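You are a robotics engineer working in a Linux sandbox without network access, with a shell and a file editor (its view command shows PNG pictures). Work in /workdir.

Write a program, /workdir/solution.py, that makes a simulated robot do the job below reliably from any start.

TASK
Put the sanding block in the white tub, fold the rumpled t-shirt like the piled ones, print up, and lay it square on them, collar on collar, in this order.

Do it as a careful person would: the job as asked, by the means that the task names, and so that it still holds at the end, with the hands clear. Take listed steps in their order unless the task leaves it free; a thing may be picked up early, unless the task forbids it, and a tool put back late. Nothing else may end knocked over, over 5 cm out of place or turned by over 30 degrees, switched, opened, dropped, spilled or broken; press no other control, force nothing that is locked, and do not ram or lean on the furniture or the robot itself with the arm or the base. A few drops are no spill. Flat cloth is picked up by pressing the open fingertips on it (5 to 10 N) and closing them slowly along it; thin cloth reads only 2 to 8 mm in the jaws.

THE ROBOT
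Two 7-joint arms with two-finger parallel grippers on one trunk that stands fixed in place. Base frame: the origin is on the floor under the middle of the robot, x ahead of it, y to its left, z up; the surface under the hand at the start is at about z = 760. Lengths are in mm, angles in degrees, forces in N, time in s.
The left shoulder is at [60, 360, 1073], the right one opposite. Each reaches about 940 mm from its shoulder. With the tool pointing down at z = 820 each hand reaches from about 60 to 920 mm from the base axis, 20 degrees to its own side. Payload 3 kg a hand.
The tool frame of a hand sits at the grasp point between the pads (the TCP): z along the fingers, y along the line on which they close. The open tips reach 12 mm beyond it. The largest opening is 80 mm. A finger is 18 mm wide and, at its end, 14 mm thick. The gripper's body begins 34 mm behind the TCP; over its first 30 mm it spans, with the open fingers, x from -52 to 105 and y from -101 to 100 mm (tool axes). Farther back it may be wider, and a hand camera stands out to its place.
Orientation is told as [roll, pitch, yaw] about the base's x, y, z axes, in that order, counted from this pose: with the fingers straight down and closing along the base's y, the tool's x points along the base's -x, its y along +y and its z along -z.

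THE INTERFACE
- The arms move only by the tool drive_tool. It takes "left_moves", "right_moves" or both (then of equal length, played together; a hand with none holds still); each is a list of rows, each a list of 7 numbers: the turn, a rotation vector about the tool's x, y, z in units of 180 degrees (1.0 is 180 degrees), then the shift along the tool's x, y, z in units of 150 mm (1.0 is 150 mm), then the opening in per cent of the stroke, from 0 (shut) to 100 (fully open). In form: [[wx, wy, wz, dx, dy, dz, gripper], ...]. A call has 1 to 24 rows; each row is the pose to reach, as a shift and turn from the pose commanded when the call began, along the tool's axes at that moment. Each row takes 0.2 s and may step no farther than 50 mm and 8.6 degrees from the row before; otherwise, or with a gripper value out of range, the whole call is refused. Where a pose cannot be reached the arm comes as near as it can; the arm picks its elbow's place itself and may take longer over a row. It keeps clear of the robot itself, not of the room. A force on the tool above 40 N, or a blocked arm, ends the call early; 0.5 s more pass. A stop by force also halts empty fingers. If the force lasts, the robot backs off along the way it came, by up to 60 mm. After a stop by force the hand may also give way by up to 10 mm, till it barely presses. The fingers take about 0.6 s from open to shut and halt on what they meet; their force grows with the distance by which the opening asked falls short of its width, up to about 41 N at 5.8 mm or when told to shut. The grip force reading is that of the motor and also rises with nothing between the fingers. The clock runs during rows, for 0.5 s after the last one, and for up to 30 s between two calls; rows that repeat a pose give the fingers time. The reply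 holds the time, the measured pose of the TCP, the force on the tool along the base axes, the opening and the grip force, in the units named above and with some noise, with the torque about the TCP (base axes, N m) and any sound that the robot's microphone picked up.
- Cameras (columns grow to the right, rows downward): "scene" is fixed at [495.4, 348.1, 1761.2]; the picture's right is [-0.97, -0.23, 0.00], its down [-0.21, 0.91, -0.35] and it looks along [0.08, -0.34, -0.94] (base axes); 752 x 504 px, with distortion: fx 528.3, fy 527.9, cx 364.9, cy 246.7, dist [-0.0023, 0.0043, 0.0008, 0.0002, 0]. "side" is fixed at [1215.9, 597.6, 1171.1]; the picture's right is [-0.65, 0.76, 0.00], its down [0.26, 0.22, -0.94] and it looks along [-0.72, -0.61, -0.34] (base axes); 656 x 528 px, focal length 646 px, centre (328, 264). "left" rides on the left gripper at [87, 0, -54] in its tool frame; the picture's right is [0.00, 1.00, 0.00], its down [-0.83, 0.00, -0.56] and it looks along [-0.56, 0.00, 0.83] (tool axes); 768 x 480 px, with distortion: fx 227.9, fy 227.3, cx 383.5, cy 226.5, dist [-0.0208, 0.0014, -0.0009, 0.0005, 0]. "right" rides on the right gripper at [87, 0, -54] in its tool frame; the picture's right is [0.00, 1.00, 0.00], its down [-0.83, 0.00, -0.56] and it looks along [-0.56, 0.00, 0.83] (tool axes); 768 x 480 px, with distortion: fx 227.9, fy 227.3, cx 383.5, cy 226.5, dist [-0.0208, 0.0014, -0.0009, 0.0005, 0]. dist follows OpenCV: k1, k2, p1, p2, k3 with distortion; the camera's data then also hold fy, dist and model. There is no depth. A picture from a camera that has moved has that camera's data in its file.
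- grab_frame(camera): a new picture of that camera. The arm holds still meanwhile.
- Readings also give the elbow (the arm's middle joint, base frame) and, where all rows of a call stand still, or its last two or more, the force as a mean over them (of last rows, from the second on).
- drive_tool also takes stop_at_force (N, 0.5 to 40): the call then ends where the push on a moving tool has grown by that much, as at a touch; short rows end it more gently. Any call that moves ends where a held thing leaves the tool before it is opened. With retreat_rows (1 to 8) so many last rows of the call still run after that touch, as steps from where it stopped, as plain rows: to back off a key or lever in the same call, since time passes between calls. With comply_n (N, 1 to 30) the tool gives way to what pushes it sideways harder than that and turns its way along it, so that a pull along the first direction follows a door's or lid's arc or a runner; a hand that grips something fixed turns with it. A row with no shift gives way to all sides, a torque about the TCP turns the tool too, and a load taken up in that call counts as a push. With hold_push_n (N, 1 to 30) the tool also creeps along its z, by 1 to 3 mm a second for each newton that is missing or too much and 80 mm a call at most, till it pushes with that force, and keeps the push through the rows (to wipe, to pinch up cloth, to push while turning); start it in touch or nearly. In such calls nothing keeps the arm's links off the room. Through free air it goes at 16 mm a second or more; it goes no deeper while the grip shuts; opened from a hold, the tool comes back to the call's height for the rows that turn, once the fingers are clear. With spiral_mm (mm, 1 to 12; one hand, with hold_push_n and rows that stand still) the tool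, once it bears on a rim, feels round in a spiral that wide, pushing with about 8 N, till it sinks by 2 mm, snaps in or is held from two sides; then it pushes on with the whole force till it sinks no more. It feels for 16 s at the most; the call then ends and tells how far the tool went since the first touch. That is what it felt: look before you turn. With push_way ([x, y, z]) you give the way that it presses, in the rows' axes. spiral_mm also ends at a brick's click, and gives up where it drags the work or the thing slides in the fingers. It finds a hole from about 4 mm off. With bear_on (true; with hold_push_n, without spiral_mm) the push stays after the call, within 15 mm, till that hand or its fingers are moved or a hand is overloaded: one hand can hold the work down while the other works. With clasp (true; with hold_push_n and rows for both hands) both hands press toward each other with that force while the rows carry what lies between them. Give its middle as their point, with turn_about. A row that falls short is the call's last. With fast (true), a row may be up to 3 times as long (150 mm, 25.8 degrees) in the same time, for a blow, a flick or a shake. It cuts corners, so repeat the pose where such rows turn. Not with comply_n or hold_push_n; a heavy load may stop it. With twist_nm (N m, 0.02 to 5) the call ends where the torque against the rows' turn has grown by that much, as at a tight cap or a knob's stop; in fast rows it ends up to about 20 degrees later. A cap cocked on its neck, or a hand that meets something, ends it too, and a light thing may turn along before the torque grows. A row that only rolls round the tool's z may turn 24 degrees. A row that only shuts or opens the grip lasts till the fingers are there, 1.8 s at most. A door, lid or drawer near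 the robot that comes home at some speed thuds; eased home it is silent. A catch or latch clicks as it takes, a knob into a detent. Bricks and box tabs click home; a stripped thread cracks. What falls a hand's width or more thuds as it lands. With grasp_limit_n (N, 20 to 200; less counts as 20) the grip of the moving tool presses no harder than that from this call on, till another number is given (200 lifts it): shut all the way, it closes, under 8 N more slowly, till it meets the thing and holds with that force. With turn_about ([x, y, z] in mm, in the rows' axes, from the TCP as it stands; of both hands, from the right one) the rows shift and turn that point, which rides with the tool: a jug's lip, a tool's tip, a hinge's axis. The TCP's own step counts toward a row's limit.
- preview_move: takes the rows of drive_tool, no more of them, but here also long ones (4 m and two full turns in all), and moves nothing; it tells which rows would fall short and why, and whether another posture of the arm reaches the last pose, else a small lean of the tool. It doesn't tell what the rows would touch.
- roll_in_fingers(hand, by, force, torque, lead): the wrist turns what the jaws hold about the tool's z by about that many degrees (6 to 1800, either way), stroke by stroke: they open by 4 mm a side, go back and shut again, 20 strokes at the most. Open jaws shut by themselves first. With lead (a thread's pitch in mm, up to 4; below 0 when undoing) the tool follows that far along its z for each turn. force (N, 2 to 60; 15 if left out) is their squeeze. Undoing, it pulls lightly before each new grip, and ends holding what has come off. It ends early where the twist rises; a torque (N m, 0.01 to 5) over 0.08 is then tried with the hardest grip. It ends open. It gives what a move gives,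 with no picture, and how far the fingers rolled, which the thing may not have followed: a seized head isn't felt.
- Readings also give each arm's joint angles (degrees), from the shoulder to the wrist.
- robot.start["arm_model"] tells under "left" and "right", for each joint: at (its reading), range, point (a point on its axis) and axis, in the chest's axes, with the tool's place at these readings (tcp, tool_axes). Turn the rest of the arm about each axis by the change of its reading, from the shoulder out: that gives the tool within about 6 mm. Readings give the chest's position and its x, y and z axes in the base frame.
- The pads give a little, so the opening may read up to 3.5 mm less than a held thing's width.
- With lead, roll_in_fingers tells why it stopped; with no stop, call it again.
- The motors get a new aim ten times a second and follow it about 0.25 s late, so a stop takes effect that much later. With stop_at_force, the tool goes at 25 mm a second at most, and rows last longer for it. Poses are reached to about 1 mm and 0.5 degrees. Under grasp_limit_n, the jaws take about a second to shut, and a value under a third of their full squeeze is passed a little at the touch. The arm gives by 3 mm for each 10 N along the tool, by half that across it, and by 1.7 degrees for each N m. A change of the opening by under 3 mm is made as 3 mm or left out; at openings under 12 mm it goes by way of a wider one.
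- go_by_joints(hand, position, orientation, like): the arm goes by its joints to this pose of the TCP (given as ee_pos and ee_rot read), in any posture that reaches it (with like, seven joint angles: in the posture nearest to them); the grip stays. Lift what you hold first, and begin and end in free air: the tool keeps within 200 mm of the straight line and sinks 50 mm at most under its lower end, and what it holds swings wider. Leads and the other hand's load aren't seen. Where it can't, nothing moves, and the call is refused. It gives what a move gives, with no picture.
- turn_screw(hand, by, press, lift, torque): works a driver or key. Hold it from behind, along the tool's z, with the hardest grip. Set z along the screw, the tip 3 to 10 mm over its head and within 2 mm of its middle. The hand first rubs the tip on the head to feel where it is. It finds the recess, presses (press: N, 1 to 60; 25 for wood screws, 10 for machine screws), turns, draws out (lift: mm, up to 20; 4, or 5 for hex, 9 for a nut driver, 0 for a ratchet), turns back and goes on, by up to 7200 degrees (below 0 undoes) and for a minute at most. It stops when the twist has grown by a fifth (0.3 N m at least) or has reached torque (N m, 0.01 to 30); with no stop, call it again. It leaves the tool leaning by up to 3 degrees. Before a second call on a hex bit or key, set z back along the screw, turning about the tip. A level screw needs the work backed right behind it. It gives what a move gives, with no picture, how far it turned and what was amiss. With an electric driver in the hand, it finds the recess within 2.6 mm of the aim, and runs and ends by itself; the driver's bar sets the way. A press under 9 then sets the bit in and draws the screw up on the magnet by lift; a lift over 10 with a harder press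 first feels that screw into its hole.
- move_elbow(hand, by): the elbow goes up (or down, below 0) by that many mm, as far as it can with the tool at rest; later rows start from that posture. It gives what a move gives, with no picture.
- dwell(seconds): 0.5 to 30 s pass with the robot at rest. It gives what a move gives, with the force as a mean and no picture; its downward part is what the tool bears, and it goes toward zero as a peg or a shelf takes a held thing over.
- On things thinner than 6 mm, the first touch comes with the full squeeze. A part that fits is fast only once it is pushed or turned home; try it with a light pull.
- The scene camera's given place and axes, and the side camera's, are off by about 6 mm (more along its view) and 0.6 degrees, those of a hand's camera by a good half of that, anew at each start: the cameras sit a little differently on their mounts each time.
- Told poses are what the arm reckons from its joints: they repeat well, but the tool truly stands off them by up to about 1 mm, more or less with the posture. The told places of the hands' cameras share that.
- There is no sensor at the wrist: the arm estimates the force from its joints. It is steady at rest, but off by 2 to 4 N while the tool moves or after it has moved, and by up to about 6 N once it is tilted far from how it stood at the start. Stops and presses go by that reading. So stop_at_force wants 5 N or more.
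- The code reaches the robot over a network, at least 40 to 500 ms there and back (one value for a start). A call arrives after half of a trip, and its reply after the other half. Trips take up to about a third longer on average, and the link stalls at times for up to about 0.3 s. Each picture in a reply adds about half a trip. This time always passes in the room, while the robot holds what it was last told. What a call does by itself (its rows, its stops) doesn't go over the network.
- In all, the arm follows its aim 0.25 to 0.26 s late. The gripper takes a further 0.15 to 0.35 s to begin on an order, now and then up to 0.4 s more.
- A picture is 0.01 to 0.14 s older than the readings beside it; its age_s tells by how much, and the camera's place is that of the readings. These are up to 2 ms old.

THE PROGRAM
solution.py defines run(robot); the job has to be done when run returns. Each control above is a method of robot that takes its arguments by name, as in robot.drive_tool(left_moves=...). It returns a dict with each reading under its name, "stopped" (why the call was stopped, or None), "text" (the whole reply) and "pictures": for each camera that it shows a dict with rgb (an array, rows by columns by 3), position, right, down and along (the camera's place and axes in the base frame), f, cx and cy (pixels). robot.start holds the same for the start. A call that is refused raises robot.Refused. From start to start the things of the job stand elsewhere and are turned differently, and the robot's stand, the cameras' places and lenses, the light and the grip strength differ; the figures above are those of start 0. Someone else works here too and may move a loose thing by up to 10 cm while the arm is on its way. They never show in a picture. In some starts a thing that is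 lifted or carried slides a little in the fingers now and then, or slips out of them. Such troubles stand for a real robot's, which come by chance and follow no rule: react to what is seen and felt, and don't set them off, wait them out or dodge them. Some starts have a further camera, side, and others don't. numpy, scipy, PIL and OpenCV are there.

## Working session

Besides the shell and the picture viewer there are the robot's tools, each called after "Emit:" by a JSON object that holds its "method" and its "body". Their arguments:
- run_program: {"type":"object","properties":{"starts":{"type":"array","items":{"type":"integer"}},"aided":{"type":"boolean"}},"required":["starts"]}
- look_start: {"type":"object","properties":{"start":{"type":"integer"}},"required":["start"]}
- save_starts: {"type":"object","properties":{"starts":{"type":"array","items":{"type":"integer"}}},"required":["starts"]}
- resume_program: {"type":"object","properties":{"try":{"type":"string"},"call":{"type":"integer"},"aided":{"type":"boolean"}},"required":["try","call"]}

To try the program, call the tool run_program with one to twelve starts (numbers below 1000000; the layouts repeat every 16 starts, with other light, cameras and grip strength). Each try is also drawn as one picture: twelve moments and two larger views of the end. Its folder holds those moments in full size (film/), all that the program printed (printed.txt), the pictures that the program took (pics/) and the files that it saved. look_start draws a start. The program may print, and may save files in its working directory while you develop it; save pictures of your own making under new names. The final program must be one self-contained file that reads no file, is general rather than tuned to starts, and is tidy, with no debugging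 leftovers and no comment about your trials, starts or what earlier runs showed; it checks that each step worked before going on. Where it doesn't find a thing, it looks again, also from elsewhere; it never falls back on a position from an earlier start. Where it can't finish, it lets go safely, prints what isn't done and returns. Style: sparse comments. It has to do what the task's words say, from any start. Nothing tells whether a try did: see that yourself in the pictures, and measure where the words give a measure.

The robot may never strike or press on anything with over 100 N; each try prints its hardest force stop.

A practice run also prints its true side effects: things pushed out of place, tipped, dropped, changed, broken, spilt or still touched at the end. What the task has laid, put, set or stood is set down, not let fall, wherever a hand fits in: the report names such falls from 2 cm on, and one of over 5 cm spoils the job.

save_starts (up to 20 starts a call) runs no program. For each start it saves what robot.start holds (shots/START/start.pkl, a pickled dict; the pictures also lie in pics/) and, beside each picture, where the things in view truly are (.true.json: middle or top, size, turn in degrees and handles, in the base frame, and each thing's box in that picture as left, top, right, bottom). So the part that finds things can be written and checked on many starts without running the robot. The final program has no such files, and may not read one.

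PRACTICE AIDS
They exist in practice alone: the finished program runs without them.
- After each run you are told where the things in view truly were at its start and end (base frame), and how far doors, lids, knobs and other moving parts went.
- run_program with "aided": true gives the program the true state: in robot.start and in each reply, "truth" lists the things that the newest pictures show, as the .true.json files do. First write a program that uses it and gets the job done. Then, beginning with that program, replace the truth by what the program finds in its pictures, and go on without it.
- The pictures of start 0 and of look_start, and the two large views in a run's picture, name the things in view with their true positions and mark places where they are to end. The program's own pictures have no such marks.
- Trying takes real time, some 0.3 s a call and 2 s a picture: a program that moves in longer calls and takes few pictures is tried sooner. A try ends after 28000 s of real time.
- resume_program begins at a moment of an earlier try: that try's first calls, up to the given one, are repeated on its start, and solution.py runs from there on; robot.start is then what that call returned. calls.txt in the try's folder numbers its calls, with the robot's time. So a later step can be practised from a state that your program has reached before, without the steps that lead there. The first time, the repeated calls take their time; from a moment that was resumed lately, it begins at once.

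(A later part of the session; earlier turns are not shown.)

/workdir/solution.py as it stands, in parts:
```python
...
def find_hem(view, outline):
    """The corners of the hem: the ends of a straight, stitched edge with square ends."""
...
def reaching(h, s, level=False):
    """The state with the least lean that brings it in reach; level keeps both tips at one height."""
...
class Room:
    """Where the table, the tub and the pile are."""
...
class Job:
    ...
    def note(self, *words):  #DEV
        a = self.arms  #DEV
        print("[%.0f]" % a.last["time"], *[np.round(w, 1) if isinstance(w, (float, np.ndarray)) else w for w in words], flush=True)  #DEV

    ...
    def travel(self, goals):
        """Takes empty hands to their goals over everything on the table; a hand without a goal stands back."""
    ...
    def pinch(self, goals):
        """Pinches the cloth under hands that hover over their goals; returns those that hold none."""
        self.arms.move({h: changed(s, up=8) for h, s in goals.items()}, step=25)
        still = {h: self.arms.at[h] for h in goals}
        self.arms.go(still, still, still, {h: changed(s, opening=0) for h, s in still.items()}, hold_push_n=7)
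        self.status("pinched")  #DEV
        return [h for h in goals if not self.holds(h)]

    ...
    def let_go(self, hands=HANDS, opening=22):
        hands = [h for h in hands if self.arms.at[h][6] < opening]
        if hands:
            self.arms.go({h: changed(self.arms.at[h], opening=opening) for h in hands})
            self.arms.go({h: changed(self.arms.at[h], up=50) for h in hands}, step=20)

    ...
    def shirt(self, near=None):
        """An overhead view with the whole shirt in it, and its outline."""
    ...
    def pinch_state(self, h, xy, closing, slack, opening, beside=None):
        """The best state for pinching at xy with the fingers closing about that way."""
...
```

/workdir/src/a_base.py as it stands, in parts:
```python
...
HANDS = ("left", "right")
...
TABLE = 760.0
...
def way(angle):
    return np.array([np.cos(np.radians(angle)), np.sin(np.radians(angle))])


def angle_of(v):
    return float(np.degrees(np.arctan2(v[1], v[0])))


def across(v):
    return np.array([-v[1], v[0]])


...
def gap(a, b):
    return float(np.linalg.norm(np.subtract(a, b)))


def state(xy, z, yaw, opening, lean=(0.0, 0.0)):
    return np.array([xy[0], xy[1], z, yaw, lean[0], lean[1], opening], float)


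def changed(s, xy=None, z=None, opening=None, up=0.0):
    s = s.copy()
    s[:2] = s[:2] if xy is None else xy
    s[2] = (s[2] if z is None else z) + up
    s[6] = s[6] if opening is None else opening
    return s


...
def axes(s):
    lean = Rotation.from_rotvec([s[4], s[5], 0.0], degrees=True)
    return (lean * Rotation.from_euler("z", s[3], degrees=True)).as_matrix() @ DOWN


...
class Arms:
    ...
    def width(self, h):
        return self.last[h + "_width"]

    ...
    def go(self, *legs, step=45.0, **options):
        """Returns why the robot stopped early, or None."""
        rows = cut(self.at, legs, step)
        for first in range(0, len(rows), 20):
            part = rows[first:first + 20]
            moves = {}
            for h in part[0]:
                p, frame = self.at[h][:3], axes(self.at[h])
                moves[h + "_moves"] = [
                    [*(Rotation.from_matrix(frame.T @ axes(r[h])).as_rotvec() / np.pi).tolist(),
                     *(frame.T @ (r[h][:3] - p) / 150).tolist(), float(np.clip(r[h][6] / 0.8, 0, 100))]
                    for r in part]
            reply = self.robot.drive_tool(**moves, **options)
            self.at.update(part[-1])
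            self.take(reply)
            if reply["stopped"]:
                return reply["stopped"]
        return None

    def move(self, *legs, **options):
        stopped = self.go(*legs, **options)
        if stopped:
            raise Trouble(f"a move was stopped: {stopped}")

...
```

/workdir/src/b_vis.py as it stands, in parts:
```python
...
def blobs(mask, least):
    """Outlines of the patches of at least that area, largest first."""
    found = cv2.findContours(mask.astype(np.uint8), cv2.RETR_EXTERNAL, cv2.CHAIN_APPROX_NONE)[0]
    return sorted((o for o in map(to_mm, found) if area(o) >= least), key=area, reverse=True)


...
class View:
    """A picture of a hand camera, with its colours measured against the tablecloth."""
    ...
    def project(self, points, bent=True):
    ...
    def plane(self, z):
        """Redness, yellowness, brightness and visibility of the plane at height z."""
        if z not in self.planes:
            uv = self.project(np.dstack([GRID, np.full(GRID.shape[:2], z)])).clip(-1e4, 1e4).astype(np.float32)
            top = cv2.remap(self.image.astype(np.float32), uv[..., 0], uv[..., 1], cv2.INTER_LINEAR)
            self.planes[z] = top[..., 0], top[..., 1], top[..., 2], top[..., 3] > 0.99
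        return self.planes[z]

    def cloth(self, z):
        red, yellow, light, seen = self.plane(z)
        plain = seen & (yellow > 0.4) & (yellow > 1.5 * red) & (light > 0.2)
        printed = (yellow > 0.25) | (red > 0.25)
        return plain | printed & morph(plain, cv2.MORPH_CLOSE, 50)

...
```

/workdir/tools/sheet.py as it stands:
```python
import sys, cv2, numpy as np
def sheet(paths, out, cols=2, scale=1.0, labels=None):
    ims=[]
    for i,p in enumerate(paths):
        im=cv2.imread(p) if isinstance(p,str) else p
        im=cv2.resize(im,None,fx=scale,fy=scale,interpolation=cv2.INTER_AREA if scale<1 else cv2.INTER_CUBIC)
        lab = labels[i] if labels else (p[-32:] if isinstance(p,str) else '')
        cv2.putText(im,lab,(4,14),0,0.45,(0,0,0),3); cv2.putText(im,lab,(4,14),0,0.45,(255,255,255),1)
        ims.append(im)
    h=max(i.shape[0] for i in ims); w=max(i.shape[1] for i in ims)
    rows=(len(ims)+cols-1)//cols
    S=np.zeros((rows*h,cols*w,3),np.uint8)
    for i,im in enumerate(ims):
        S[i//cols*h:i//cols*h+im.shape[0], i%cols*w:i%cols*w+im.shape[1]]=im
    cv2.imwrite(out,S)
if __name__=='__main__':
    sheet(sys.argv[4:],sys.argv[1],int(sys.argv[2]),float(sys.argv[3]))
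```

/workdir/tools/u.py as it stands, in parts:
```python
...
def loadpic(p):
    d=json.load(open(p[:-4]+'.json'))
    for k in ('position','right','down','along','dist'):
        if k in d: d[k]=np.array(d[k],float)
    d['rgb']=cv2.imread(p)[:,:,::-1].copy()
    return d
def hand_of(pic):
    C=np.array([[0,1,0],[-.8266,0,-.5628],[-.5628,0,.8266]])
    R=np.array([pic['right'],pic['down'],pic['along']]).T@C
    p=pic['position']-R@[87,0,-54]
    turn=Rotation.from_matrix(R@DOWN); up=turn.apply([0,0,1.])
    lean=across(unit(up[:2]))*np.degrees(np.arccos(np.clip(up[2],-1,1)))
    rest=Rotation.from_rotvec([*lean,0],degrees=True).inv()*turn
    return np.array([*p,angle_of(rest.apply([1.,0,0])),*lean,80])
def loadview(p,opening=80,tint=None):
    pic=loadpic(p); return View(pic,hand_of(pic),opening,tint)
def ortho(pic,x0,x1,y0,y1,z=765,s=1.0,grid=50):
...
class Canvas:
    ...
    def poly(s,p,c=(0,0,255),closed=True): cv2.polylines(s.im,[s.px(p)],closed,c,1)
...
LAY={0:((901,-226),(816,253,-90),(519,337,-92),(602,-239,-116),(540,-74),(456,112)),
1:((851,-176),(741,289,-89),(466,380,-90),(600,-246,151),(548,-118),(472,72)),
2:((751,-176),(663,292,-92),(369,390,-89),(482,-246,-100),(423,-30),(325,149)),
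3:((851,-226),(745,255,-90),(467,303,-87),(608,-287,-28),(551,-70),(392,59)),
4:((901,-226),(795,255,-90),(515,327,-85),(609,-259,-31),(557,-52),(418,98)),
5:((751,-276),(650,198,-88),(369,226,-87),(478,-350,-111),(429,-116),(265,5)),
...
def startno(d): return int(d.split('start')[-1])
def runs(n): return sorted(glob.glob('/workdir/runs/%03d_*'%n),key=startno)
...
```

View /workdir/view/a.png

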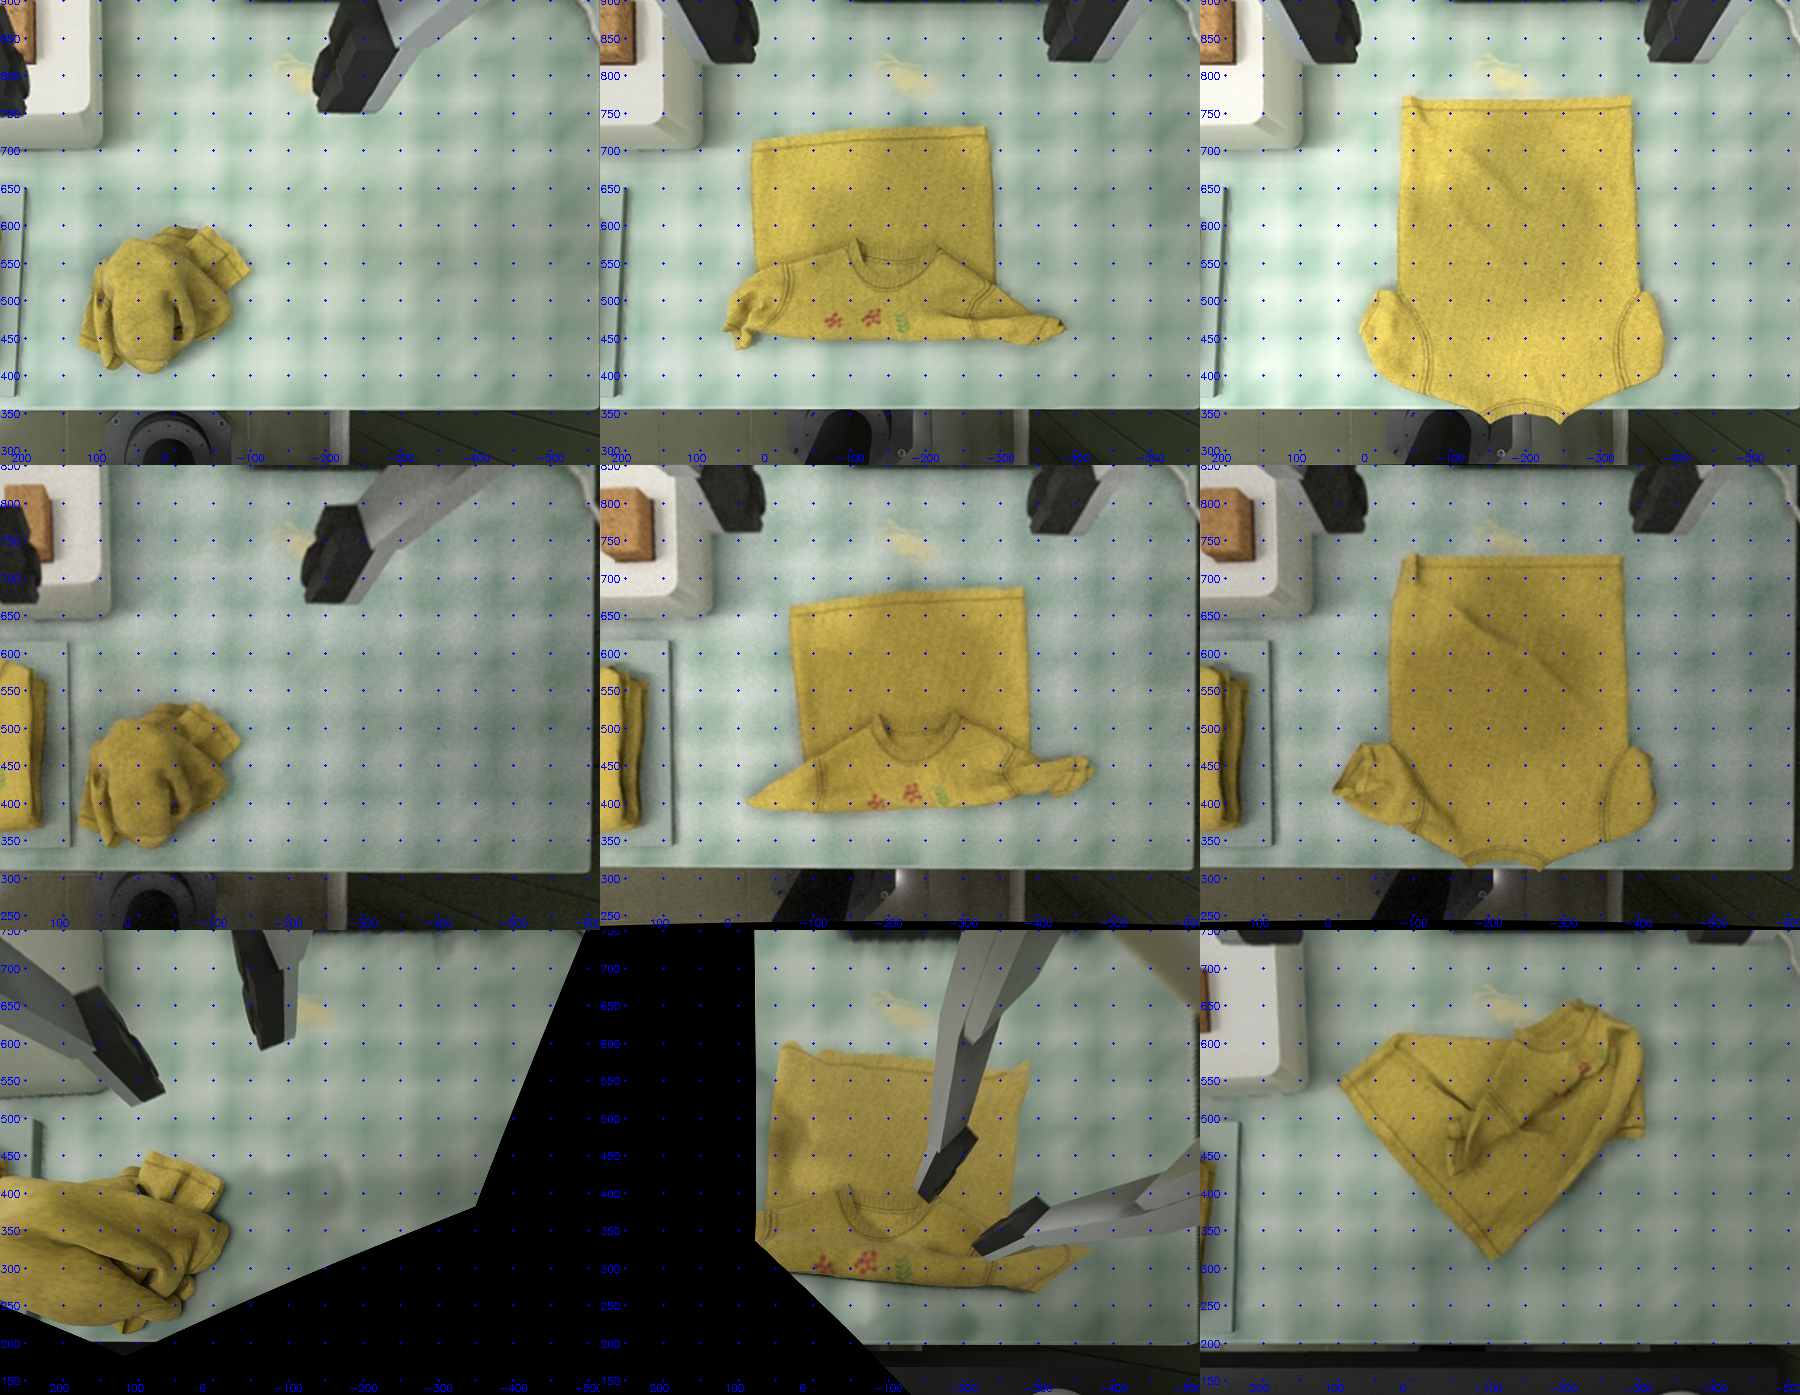

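```bash
cd /workdir; cat runs/019_start15/printed.txt; cat runs/019_start15/calls.txt | cut -c1-200 | sed -n 40,70p; cat runs/019_start0/printed.txt
```

```text
[2] survey (np.float64(194.0), np.float64(-522.0), np.float64(752.0)) (array([636.67199707, 298.88912964]), np.float64(93.3929776350657)) (array([355., 356.]), np.float64(-0.9756097560975832))
[7] block (array([ 488.17190552, -205.1847229 ]), np.float64(153.74247898774988), (85.0, 55.0, 29.0)) close (array([ 486.13647461, -198.20175171]), np.float64(150.6422462463379), (85.0, 55.0, 29.0))
[11] block gripped l [486, -198, 778, -29, 0, 0] f[0, 0, -2] w52.5
[16] tub close (array([626.78942871, 297.64068604]), np.float64(93.97760812441507))
[20] block down stopped in row 1 (left hand): the force on the tool changed by as much as was asked; the commanded pose now lies on the row's line, as far along as the tool got l [651, 299, 782, 3, 0, 0] f[0, 1, 0] w52.5
[28] tips {'left': array([232., 152.]), 'right': array([412., -12.])} {'left': (array([244.63268057, 140.62391184]), array([-0.74309886,  0.66918166])), 'right': (array([405.36588548,   3.65210927]), array([ 0.39024203, -0.92071231]))}
[37] pinched l [245, 140, 778, 33, 6, -10] f[-1, -1, 7] w2.4 r [405, 4, 775, 23, 0, 0] f[0, -1, 6] w2.4
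[47] taut 516 stopped in row 3 (left hand): the force on the tool changed by as much as was asked; the commanded pose now lies on the row's line, as far along as the tool got l [394, 146, 1199, 0, 0, 0] f[-1, -5, -1] w2.1 r [394, -370, 1200, 0, 0, 0] f[0, 5, -1] w2.4
[55] laid l [314, 136, 790, 0, 0, 0] f[0, -3, -1] w2.1 r [314, -360, 790, 0, 0, 0] f[0, 2, 1] w2.4
[59] hem (np.float64(1.8681253559560655), array([475.82990642,  71.82990642]), array([ 282.9110755, -123.0889245]), array([ 0.71074374, -0.70345102]), (np.float64(1.3862751312137567), [19.914050024276037, 47.39305444073881], 274.2462870688375, np.float32(0.049599618)))
[71] pinched l [475, 50, 774, -75, 0, 0] f[-4, 0, 7] w2.8 r [304, -122, 778, -45, 1, 0] f[2, 0, 7] w3.8
[75] hanging l [315, 26, 1240, -30, 0, 0] f[-1, -1, -1] w2.4 r [313, -242, 1241, 0, 0, 0] f[1, -1, 0] w3.8
[83] laid l [594, 29, 780, -30, 0, 0] f[0, 0, -1] w2.4 r [594, -243, 782, 0, 0, 0] f[-2, 0, 4] w3.8
40 80.2 s drive_tool
41 83.0 s drive_tool
42 84.7 s drive_tool
43 86.0 s drive_tool
44 89.5 s drive_tool
45 89.6 s grab_frame
46 91.2 s drive_tool
47 91.3 s grab_frame
[2] survey (np.float64(350.0), np.float64(-572.0), np.float64(904.0)) (array([813.70526123, 257.92047119]), np.float64(91.06091165542603)) (array([507.59893799, 333.55218506]), np.float64(-3.1965884697146976))
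[6] block (array([ 600.20001221, -244.60002136]), np.float64(244.02318707634416), (85.0, 55.0, 29.0)) close (array([ 606.00006104, -240.        ]), np.float64(63.43495178222656), (85.0, 55.0, 29.0))
[11] block gripped r [606, -240, 778, 63, 0, 0] f[-1, -1, 1] w52.4
[20] block down stopped in row 1 (right hand): the force on the tool changed by as much as was asked; the commanded pose now lies on the row's line, as far along as the tool got r [450, -180, 778, -54, 0, 0] f[-1, -1, 1] w52.4
[28] block (array([ 446.06936646, -182.54911804]), np.float64(310.3714846442727), (85.0, 55.0, 29.0)) close (array([ 449.25146484, -177.61561584]), np.float64(306.84207287956684), (85.0, 55.0, 29.0))
[32] block gripped l [449, -177, 779, -53, 0, 0] f[0, -2, 2] w52.4
[38] tub close (array([868.67230225, 221.25233459]), np.float64(180.1075535019239))
[42] block down None l [854, 218, 895, 1, 0, 0] f[-1, -1, 1] w52.4
[51] tips {'left': array([444., 128.]), 'right': array([542., -96.])} {'left': (array([450.9284249 , 112.47592423]), array([-0.40755441,  0.91318093])), 'right': (array([543.01306095, -79.03021192]), array([-0.05959182, -0.99822283]))}
[63] pinched l [452, 112, 778, -6, 0, 0] f[-1, -2, 7] w6.2 r [544, -78, 777, -3, 0, 0] f[0, 1, 7] w2.2
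[72] taut 437 stopped in row 2 (right hand): the force on the tool changed by as much as was asked; the commanded pose now lies on the row's line, as far along as the tool got l [549, 56, 1200, 0, 0, 0] f[0, -5, 2] w6.2 r [550, -380, 1201, 0, 0, 0] f[0, 4, 1] w1.9
[78] laid l [470, 47, 790, 0, 0, 0] f[1, -1, 1] w5.9 r [469, -370, 791, 0, 0, 0] f[0, 1, 0] w1.9
[84] hem (np.float64(-0.06243919105074225), array([ 729.86500705, -276.13499295]), array([710.09336239,  25.90663761]), array([-0.99786436, -0.0653202 ]), (np.float64(9.338699077714574), [4.787089003071628, 6.650857822110538], 302.68806472046515, np.float32(0.058818754)))
[97] pinched l [697, 8, 775, 19, 0, 0] f[-1, -2, 6] w4.7 r [715, -260, 775, 4, 0, 0] f[-1, 1, 7] w3.1
[102] hanging l [468, -47, 1239, 15, 0, 0] f[0, -3, 2] w4.7 r [469, -320, 1239, 0, 0, 0] f[-2, 1, 1] w3.1
[108] laid l [750, -47, 780, 15, -3, -5] f[0, -3, 2] w4.7 r [751, -320, 780, 0, 0, 0] f[-1, 1, 2] w3.1
```

View /workdir/runs/019_start15/film.png

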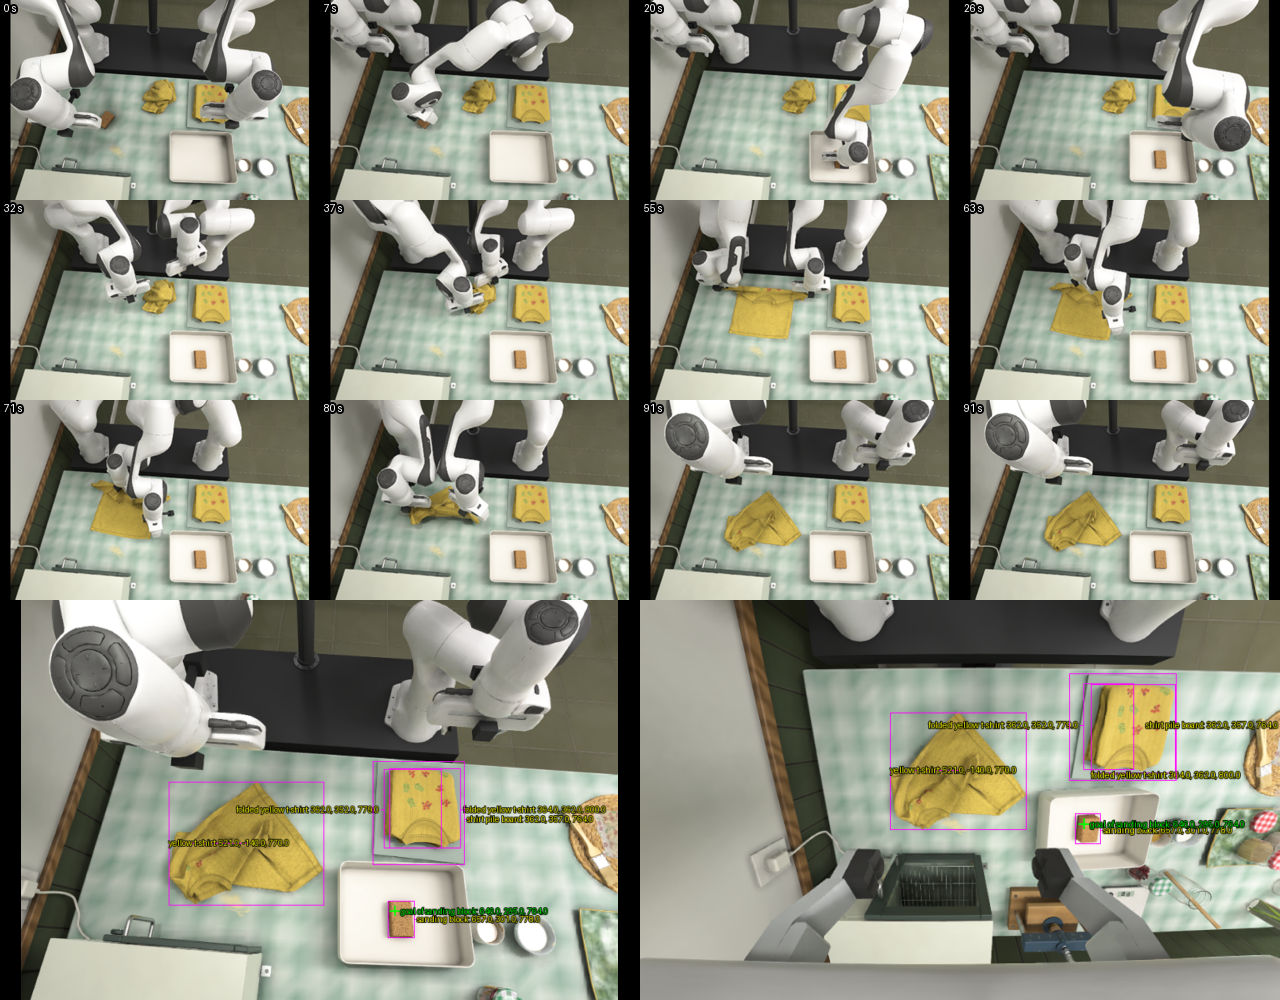

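```bash
cd /workdir; cat > /tmp/a.py <<'E'
exec(open('/workdir/tools/u.py').read())
ims=[]
for d,n in (('019_start15','040_right'),('019_start2','041_right'),('019_start5','056_right')):
    dx,dy=LAY[startno(d)%16][0]
    p='runs/%s/pics/%s.png'%(d,n)
    t=loadview('runs/%s/pics/003_right.png'%d).tint
    v=loadview(p,80,t)
    c=Canvas(v.picture,dx-620,dx,dy-340,dy+460,765,0.8)
    for o in blobs(v.cloth(765),3000): c.poly(o)
    ims.append(c.im)
    r,y,l,s=v.plane(765)
    ims.append(cv2.resize(cv2.cvtColor(np.clip(y*200,0,255).astype(np.uint8)[::-1,::-1],cv2.COLOR_GRAY2BGR),c.im.shape[1::-1]))
cv2.imwrite('view/a.png',np.vstack([np.hstack(ims[0::2]),np.hstack(ims[1::2])]))
E
python3 /tmp/a.py
```

```text
(no output)
```

View /workdir/view/a.png

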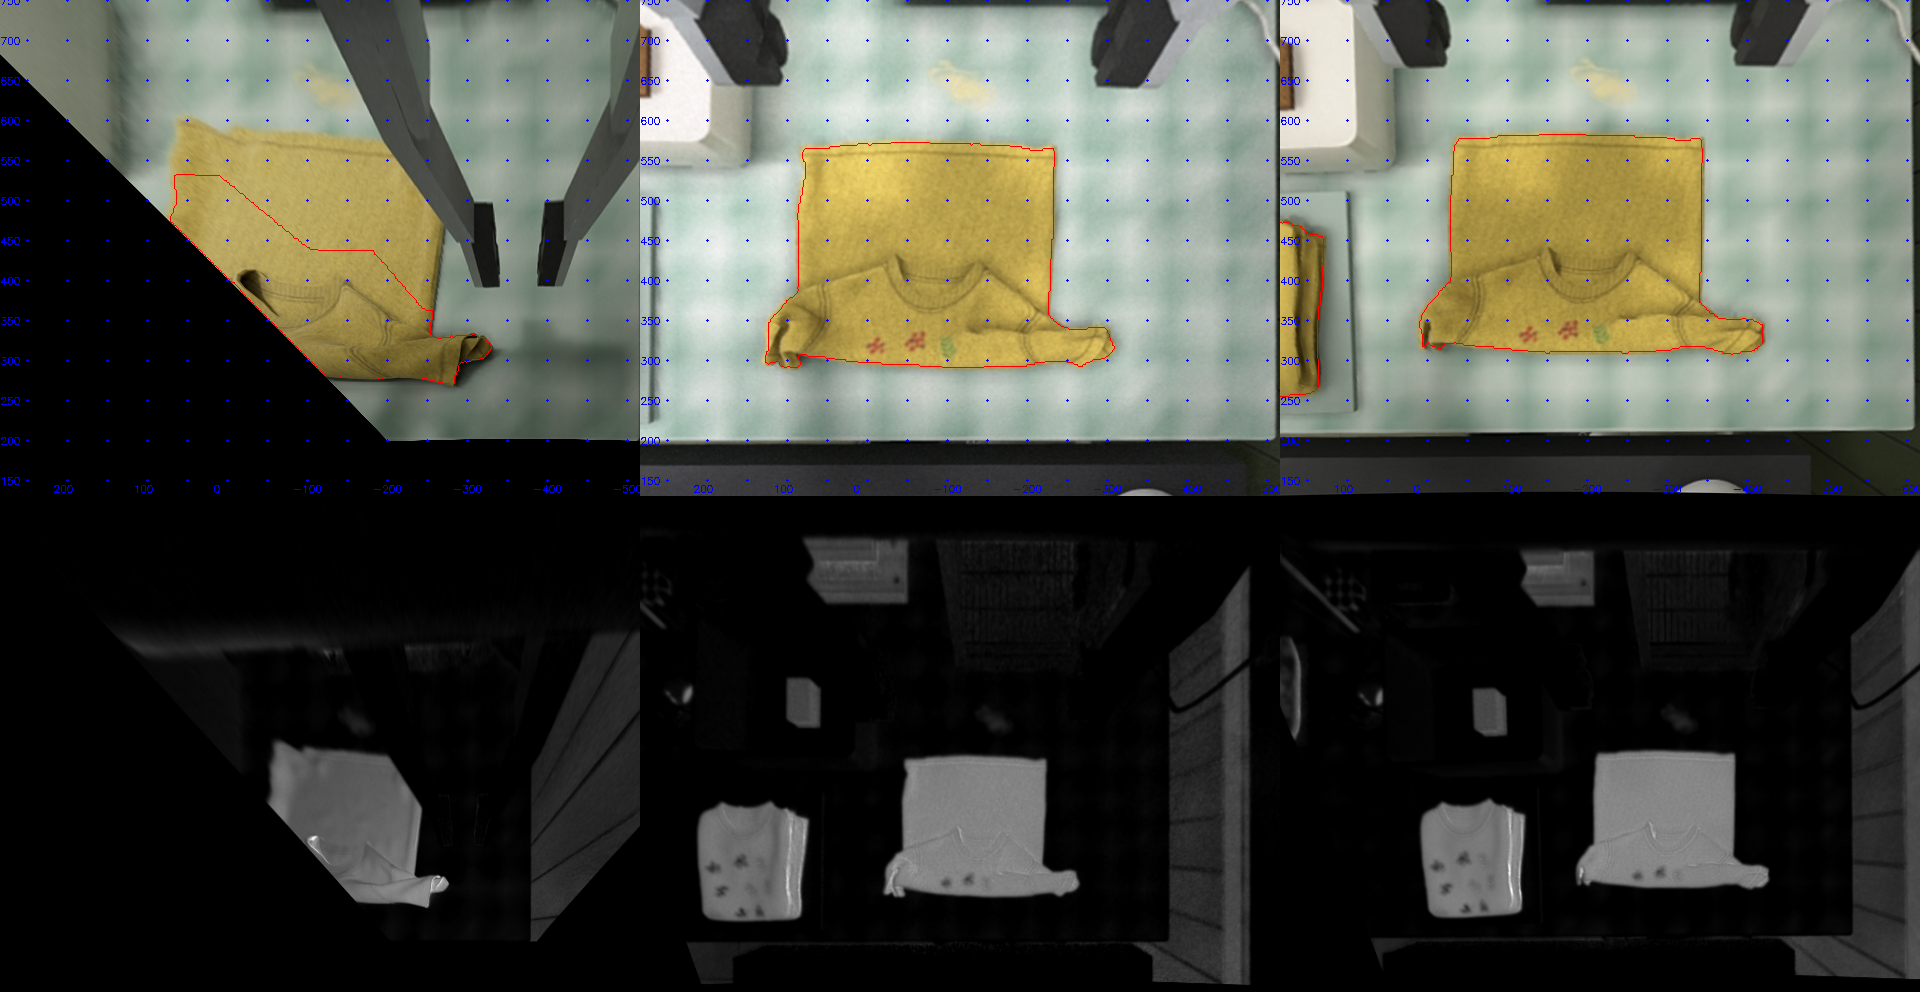

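```bash
cd /workdir; cat > /tmp/a.py <<'E'
exec(open('/workdir/tools/u.py').read())
for f in sorted(glob.glob('runs/019_start15/pics/0*_[lr]*t.png')): print(os.path.basename(f),hand_of(loadpic(f)))
E
python3 /tmp/a.py; cat runs/019_start15/calls.txt | head -48; cat runs/019_start15/pics/040_right.json
```

```text
000_left.png [ 527.1  324.3 1073.7   -0.2    0.1    0.1   80. ]
000_right.png [ 600.1 -206.3 1094.6   -0.    -0.     0.1   80. ]
002_left.png [ 478.2  215.  1279.1   -0.2    0.1   16.8   80. ]
003_right.png [ 478.8 -214.8 1280.3   -0.1   -0.    16.9   80. ]
006_left.png [ 484.5 -206.4  853.7  -26.3   -0.2    0.6   80. ]
012_left.png [659.3 301.2 918.8   3.4  -0.1   0.   80. ]
020_left.png [ 555.6  298.9 1119.3    0.2   -0.3   19.9   80. ]
022_left.png [ 371.1   76.5 1119.8   -0.1    0.    20.4   80. ]
025_left.png [255.8 198.3 929.6  29.8   5.9  -7.3  80. ]
026_right.png [403.9 -64.2 912.5  23.1   0.1  -0.1  80. ]
040_right.png [ 315.8 -361.2  840.1    0.2   -0.3    0.1   80. ]
043_left.png [474.4  51.7 840.6 -74.6  -0.    0.   80. ]
044_right.png [ 302.2 -122.6  843.5  -44.8    0.    -0.    80. ]
057_right.png [ 452.9 -102.1 1120.4   -0.2    0.2   19.8   80. ]
060_right.png [ 453.2 -101.6 1240.7   -0.1    0.1   20.3   80. ]
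1 1.9 s drive_tool
2 2.0 s grab_frame
3 2.3 s grab_frame
4 6.7 s drive_tool
5 6.8 s grab_frame
6 9.1 s drive_tool
7 10.8 s drive_tool
8 15.4 s drive_tool
9 16.3 s drive_tool
10 16.4 s grab_frame
11 18.5 s drive_tool
12 20.5 s drive_tool
13 21.9 s drive_tool
14 23.6 s drive_tool
15 25.7 s drive_tool
16 25.8 s grab_frame
17 28.3 s drive_tool
18 28.5 s grab_frame
19 31.7 s drive_tool
20 31.8 s grab_frame
21 32.0 s grab_frame
22 34.5 s drive_tool
23 36.9 s drive_tool
24 38.5 s drive_tool
25 41.0 s drive_tool
26 46.6 s drive_tool
27 51.3 s drive_tool
28 55.0 s drive_tool
29 56.2 s drive_tool
30 57.8 s drive_tool
31 58.6 s drive_tool
32 58.8 s grab_frame
33 62.7 s drive_tool
34 62.8 s grab_frame
35 63.1 s grab_frame
36 64.5 s drive_tool
37 70.7 s drive_tool
38 71.8 s drive_tool
39 75.4 s drive_tool
40 80.2 s drive_tool
41 83.0 s drive_tool
42 84.7 s drive_tool
43 86.0 s drive_tool
44 89.5 s drive_tool
45 89.6 s grab_frame
46 91.2 s drive_tool
47 91.3 s grab_frame
{"position": [228.9, -361.2, 894.3], "right": [-0.0031, 1.0, -0.0057], "down": [0.8276, 0.0058, 0.5613], "along": [0.5613, -0.0031, -0.8276], "f": 227.9, "cx": 383.5, "cy": 226.5, "fy": 227.3, "dist": [-0.0208, 0.0014, -0.0009, 0.0005, 0], "model": "radial", "age_s": 0.033}
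```

```bash
cd /workdir; tail -4 runs/019_start0/calls.txt; python3 - <<'E'
import re
p='src/a_base.py'; s=open(p).read()
s=s.replace('''            if reply["stopped"]:
                return reply["stopped"]
        return None
''','''            if reply["stopped"]:
                return reply["stopped"]
            if "hold_push_n" not in options and any(gap(self.at[h][:3], s[:3]) > 20 for h, s in part[-1].items()):
                print("SHORT", [s.round().tolist() for s in part[-1].values()], reply["text"][:600])  #DEV
                return "a hand fell short of its goal"
        return None
''')
open(p,'w').write(s)
E
cat > tools/dev.py <<'E'


def dev_job(robot, n):
    LAY={0:((901,-226),(816,253,-90),(519,337,-92)),1:((851,-176),(741,289,-89),(466,380,-90)),2:((751,-176),(663,292,-92),(369,390,-89)),
    5:((751,-276),(650,198,-88),(369,226,-87)),9:((851,-276),(758,199,-89),(473,224,-88)),13:((951,-176),(845,305,-90),(567,382,-87)),15:((751,-176),(646,295,-87),(364,362,-91))}
    d,t,p=LAY[n%16]
    job=Job(robot)
    job.room=Room((d[0]-548,d[1]-342,d[0]),(np.array(t[:2],float),t[2]),(np.array(p[:2],float)-[11,3],p[2]+90))
    for h in HANDS:
        if job.arms.width(h)<12: job.arms.at[h][6]=0
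    return job

def side(robot):
    try: robot.grab_frame(camera="side")
    except Exception: pass

def tshirt(job):
    for t in job.arms.last.get("truth",[]):
        if t["name"]=="yellow t-shirt": print({k:v for k,v in t.items() if k not in("name","box")})
E
cat > tools/mk.sh <<'E'
#!/bin/bash
cd /workdir; cat src/[a-y]_*.py tools/dev.py - > solution.py; python3 -m py_compile solution.py
E
cat > src/e_fold.py <<'E'


class Frame:
    """Places on the shirt: u runs from the hem to the collar, v across to the robot's left."""

    def __init__(self, origin, heading):
        self.origin, self.heading = origin, heading
        self.axes = np.array([-way(heading), across(way(heading))])

    def at(self, u, v):
        return self.origin + np.array([u, v]) @ self.axes

    def of(self, points):
        return (points - self.origin) @ self.axes.T


def lay_of(outline, hem):
    """The frame of a shirt that lies flat, through the middles of its hem and neck."""
    frame = Frame((hem[1] + hem[2]) / 2, angle_of(-hem[3]))
    for _ in range(2):
        u, v = frame.of(outline).T
        neck = (u > u.max() - 40) & (u < u.max() - 12)
        frame = Frame(frame.origin, angle_of(frame.origin - frame.at(u.max() - 26, (v[neck].min() + v[neck].max()) / 2)))
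    return frame


def arc(a, b, rise, n=8):
    """States from a to b over an arch."""
    out = []
    for t in np.linspace(0, np.pi, n + 1)[1:]:
        out.append(changed(a + (b - a) * (1 - np.cos(t)) / 2, up=rise * np.sin(t), opening=0))
    return out
E
tools/mk.sh <<'E'

def flap(job, h, frame, u, v, sign, opening, line, rise, zend, brush):
    arms = job.arms
    s = job.pinch_state(h, frame.at(u, v), frame.heading + 90, 0, opening)
    job.travel({h: changed(s, up=60)})
    if job.pinch({h: s}):
        print("empty"); job.let_go(); return
    end = reaching(h, state(frame.at(u, 2 * sign * line - v), TABLE + zend, s[3], 0))
    d = gap(end[:2], s[:2])
    arms.move(*[{h: r} for r in arc(arms.at[h], end, rise * d)], step=20)
    side(arms.robot)
    arms.move({h: changed(end, opening=20)})
    inward = -sign * frame.axes[1]
    arms.move({h: changed(end, xy=end[:2] + brush * inward, opening=20, up=3)}, {h: changed(end, xy=end[:2] + (brush + 10) * inward, opening=20, up=50)}, step=15)

def run(robot):
    job = dev_job(robot, 0)
    view, outline = job.shirt()
    hem = find_hem(view, outline)
    frame = lay_of(outline, hem)
    uv = frame.of(outline)
    job.note("frame", frame.origin, frame.heading, uv.max(0), uv.min(0))
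    for h, sign in (("right", -1), ("left", 1)):
        edge = (sign * uv[(uv[:, 0] > 10) & (uv[:, 0] < 40), 1]).max()
        flap(job, h, frame, 22, sign * (edge - 10), sign, 26, 86, 0.33, 24, 25)
    view, outline = job.shirt(); side(robot)
    for h, sign in (("right", -1), ("left", 1)):
        uv = frame.of(outline)
        v = sign * uv[:, 1]
        tip = uv[v > v.max() - 6].mean(0)
        flap(job, h, frame, tip[0], sign * (v.max() - 11), sign, 28, 86, 0.33, 28, 25)
        view, outline = job.shirt(); side(robot)
    tshirt(job)
E
```

```text
53 109.6 s drive_tool
54 110.9 s drive_tool
55 115.2 s drive_tool
56 115.5 s grab_frame
```

Emit:
{"method": "resume_program", "body": {"try": "runs/019_start0", "call": 56, "aided": true}}

```text
start 0: the program ran to its end; ended at 192 s after 38 calls; force stops 0; side effects: sanding block was dropped, not set down; sanding block was let fall 11 cm into its place; picture: runs/020_start0/film.png
truly, at the start (base frame, mm): sanding block middle [602.0, -239.0, 774.0], turned -116.0 degrees; shirt tub top [816.0, 253.0, 764.0], turned -90.0 degrees; yellow t-shirt middle [502.0, 30.0, 792.0], its own corners (two of the hem, then the upper outer ends) [[423.0, 34.0, 761.0], [496.0, 34.0, 761.0], [540.0, -74.0, 761.0], [456.0, 112.0, 761.0]], the middle of its top edge [583.0, -2.0, 765.0], 20% lying open; folded yellow t-shirt middle [519.0, 337.0, 800.0], turned -92.0 degrees; folded yellow t-shirt middle [518.0, 326.0, 779.0], turned -94.0 degrees; shirt pile board middle [518.0, 332.0, 764.0], turned -93.0 degrees; drying box door middle [901.0, -226.0, 887.0], turned to 0.0 degrees (shut 0.0, open 110.0); drying box plug middle [820.0, -598.0, 920.0], turned 180.0 degrees; drying box knob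 middle [894.0, -404.0, 840.0], turned to -35.0 degrees (shut -35.0, open 35.0); white tub middle [816.0, 253.0, 800.0], turned -90.0 degrees; paint cup middle [820.0, 450.0, 790.0], turned -90.0 degrees; drying box cord middle [871.0, -540.0, 791.0]
truly, at the end (base frame, mm): sanding block middle [857.0, 218.0, 778.0], turned -180.0 degrees; shirt tub top [816.0, 253.0, 764.0], turned -90.0 degrees; yellow t-shirt middle [555.0, -190.0, 769.0], its own corners (two of the hem, then the upper outer ends) [[775.0, -173.0, 775.0], [759.0, -218.0, 776.0], [459.0, -212.0, 786.0], [499.0, -190.0, 774.0]], the middle of its top edge [356.0, -186.0, 762.0], 47% lying open; folded yellow t-shirt middle [519.0, 337.0, 800.0], turned -92.0 degrees; folded yellow t-shirt middle [518.0, 326.0, 779.0], turned -94.0 degrees; drying box door middle [901.0, -226.0, 887.0], turned to 0.0 degrees (shut 0.0, open 110.0); shirt pile board middle [518.0, 332.0, 764.0], turned -93.0 degrees
truly, parts that move: drying box door turns from 0 (shut) to 110 (open) degrees: 0 at the start, 0 to 0 on the way, 0 at the end; drying box knob turns from -35 (shut) to 35 (open) degrees: -35 at the start, -35 to -35 on the way, -35 at the end; press screw turns from 0 (shut) to 1620 (open) degrees: 0 at the start, 0 to 0 on the way, 0 at the end; press ram slides from 0 (shut) to 36 (open) mm: 0 at the start, 0 to 0 on the way, 0 at the end; kitchen scale tare button slides from 0 (shut) to 2 (open) mm: -0 at the start, -0 to -0 on the way, -0 at the end; press plate slides from 0 (shut) to 14 (open) mm: -0 at the start, -0 to -0 on the way, -0 at the end; drying box fan turns from 0 (shut) to 360 (open) degrees: 0 at the start, 0 to 0 on the way, 0 at the end
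[116] frame [ 766.9 -188.2] -0.8 [428.2 204.1] [  -6.9 -198.2]
[123] pinched r [745, -332, 775, 0, 0, -1] f[-1, 1, 6] w2.2
[143] pinched l [748, -46, 775, -1, 0, -6] f[-1, -2, 7] w6.2
[161] pinched r [444, -364, 776, -1, 0, 0] f[-1, 0, 5] w1.6
[179] pinched l [503, -10, 776, -1, 0, 0] f[0, -2, 6] w2.8
{'centre': [555.0, -190.0, 769.0], 'corners': [[773.0, -128.0, 772.0], [372.0, -109.0, 768.0], [338.0, -240.0, 762.0], [767.0, -278.0, 764.0]], 'top_z': 802.0, 'own_corners': [[775.0, -173.0, 775.0], [759.0, -218.0, 776.0], [459.0, -212.0, 786.0], [499.0, -190.0, 774.0]], 'lies_open': 0.47, 'neck': [356.0, -186.0, 762.0]}
```

```bash
cd /workdir; cat > tools/show.py <<'E'
# usage: show.py RUN [x0 x1 y0 y1 scale] : overhead orthos + side crops
exec(open('/workdir/tools/u.py').read())
d=runs(int(sys.argv[1]))[0]
a=[float(v) for v in sys.argv[2:]] or [310,810,-440,70,0.9]
ims=[];sd=[]
for f in sorted(glob.glob(d+'/pics/*.png')):
    n=os.path.basename(f)
    if n.startswith('000'): continue
    if 'side' in n or 'scene' in n:
        pic=loadpic(f); v=View.__new__(View); v.picture=pic; v.eye=pic['position']
        uv=v.project(np.array([[(a[0]+a[1])/2,(a[2]+a[3])/2,790.]]))[0].astype(int)
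        im=cv2.copyMakeBorder(cv2.imread(f),200,200,200,200,0)[uv[1]+200-85:uv[1]+200+55,uv[0]+200-115:uv[0]+200+115]
        im=cv2.resize(im,None,fx=2,fy=2,interpolation=cv2.INTER_CUBIC); cv2.putText(im,n[:3],(5,15),0,.5,(0,0,255),1); sd.append(im)
    else:
        pic=loadpic(f)
        if pic['position'][2]<960: continue
        im=ortho(pic,*a[:4],z=775,s=a[4]); cv2.putText(im,n[:5],(35,15),0,.5,(0,0,255),1); ims.append(im)
def rows(l,n):
    out=[]
    for i in range(0,len(l),n):
        r=np.hstack(l[i:i+n]); out.append(r)
    return out
R=rows(ims,4)+rows(sd,4); W=max(r.shape[1] for r in R)
cv2.imwrite('/workdir/view/a.png',np.vstack([np.pad(r,((0,0),(0,W-r.shape[1]),(0,0))) for r in R]))
E
python3 tools/show.py 20
```

```text
(no output)
```

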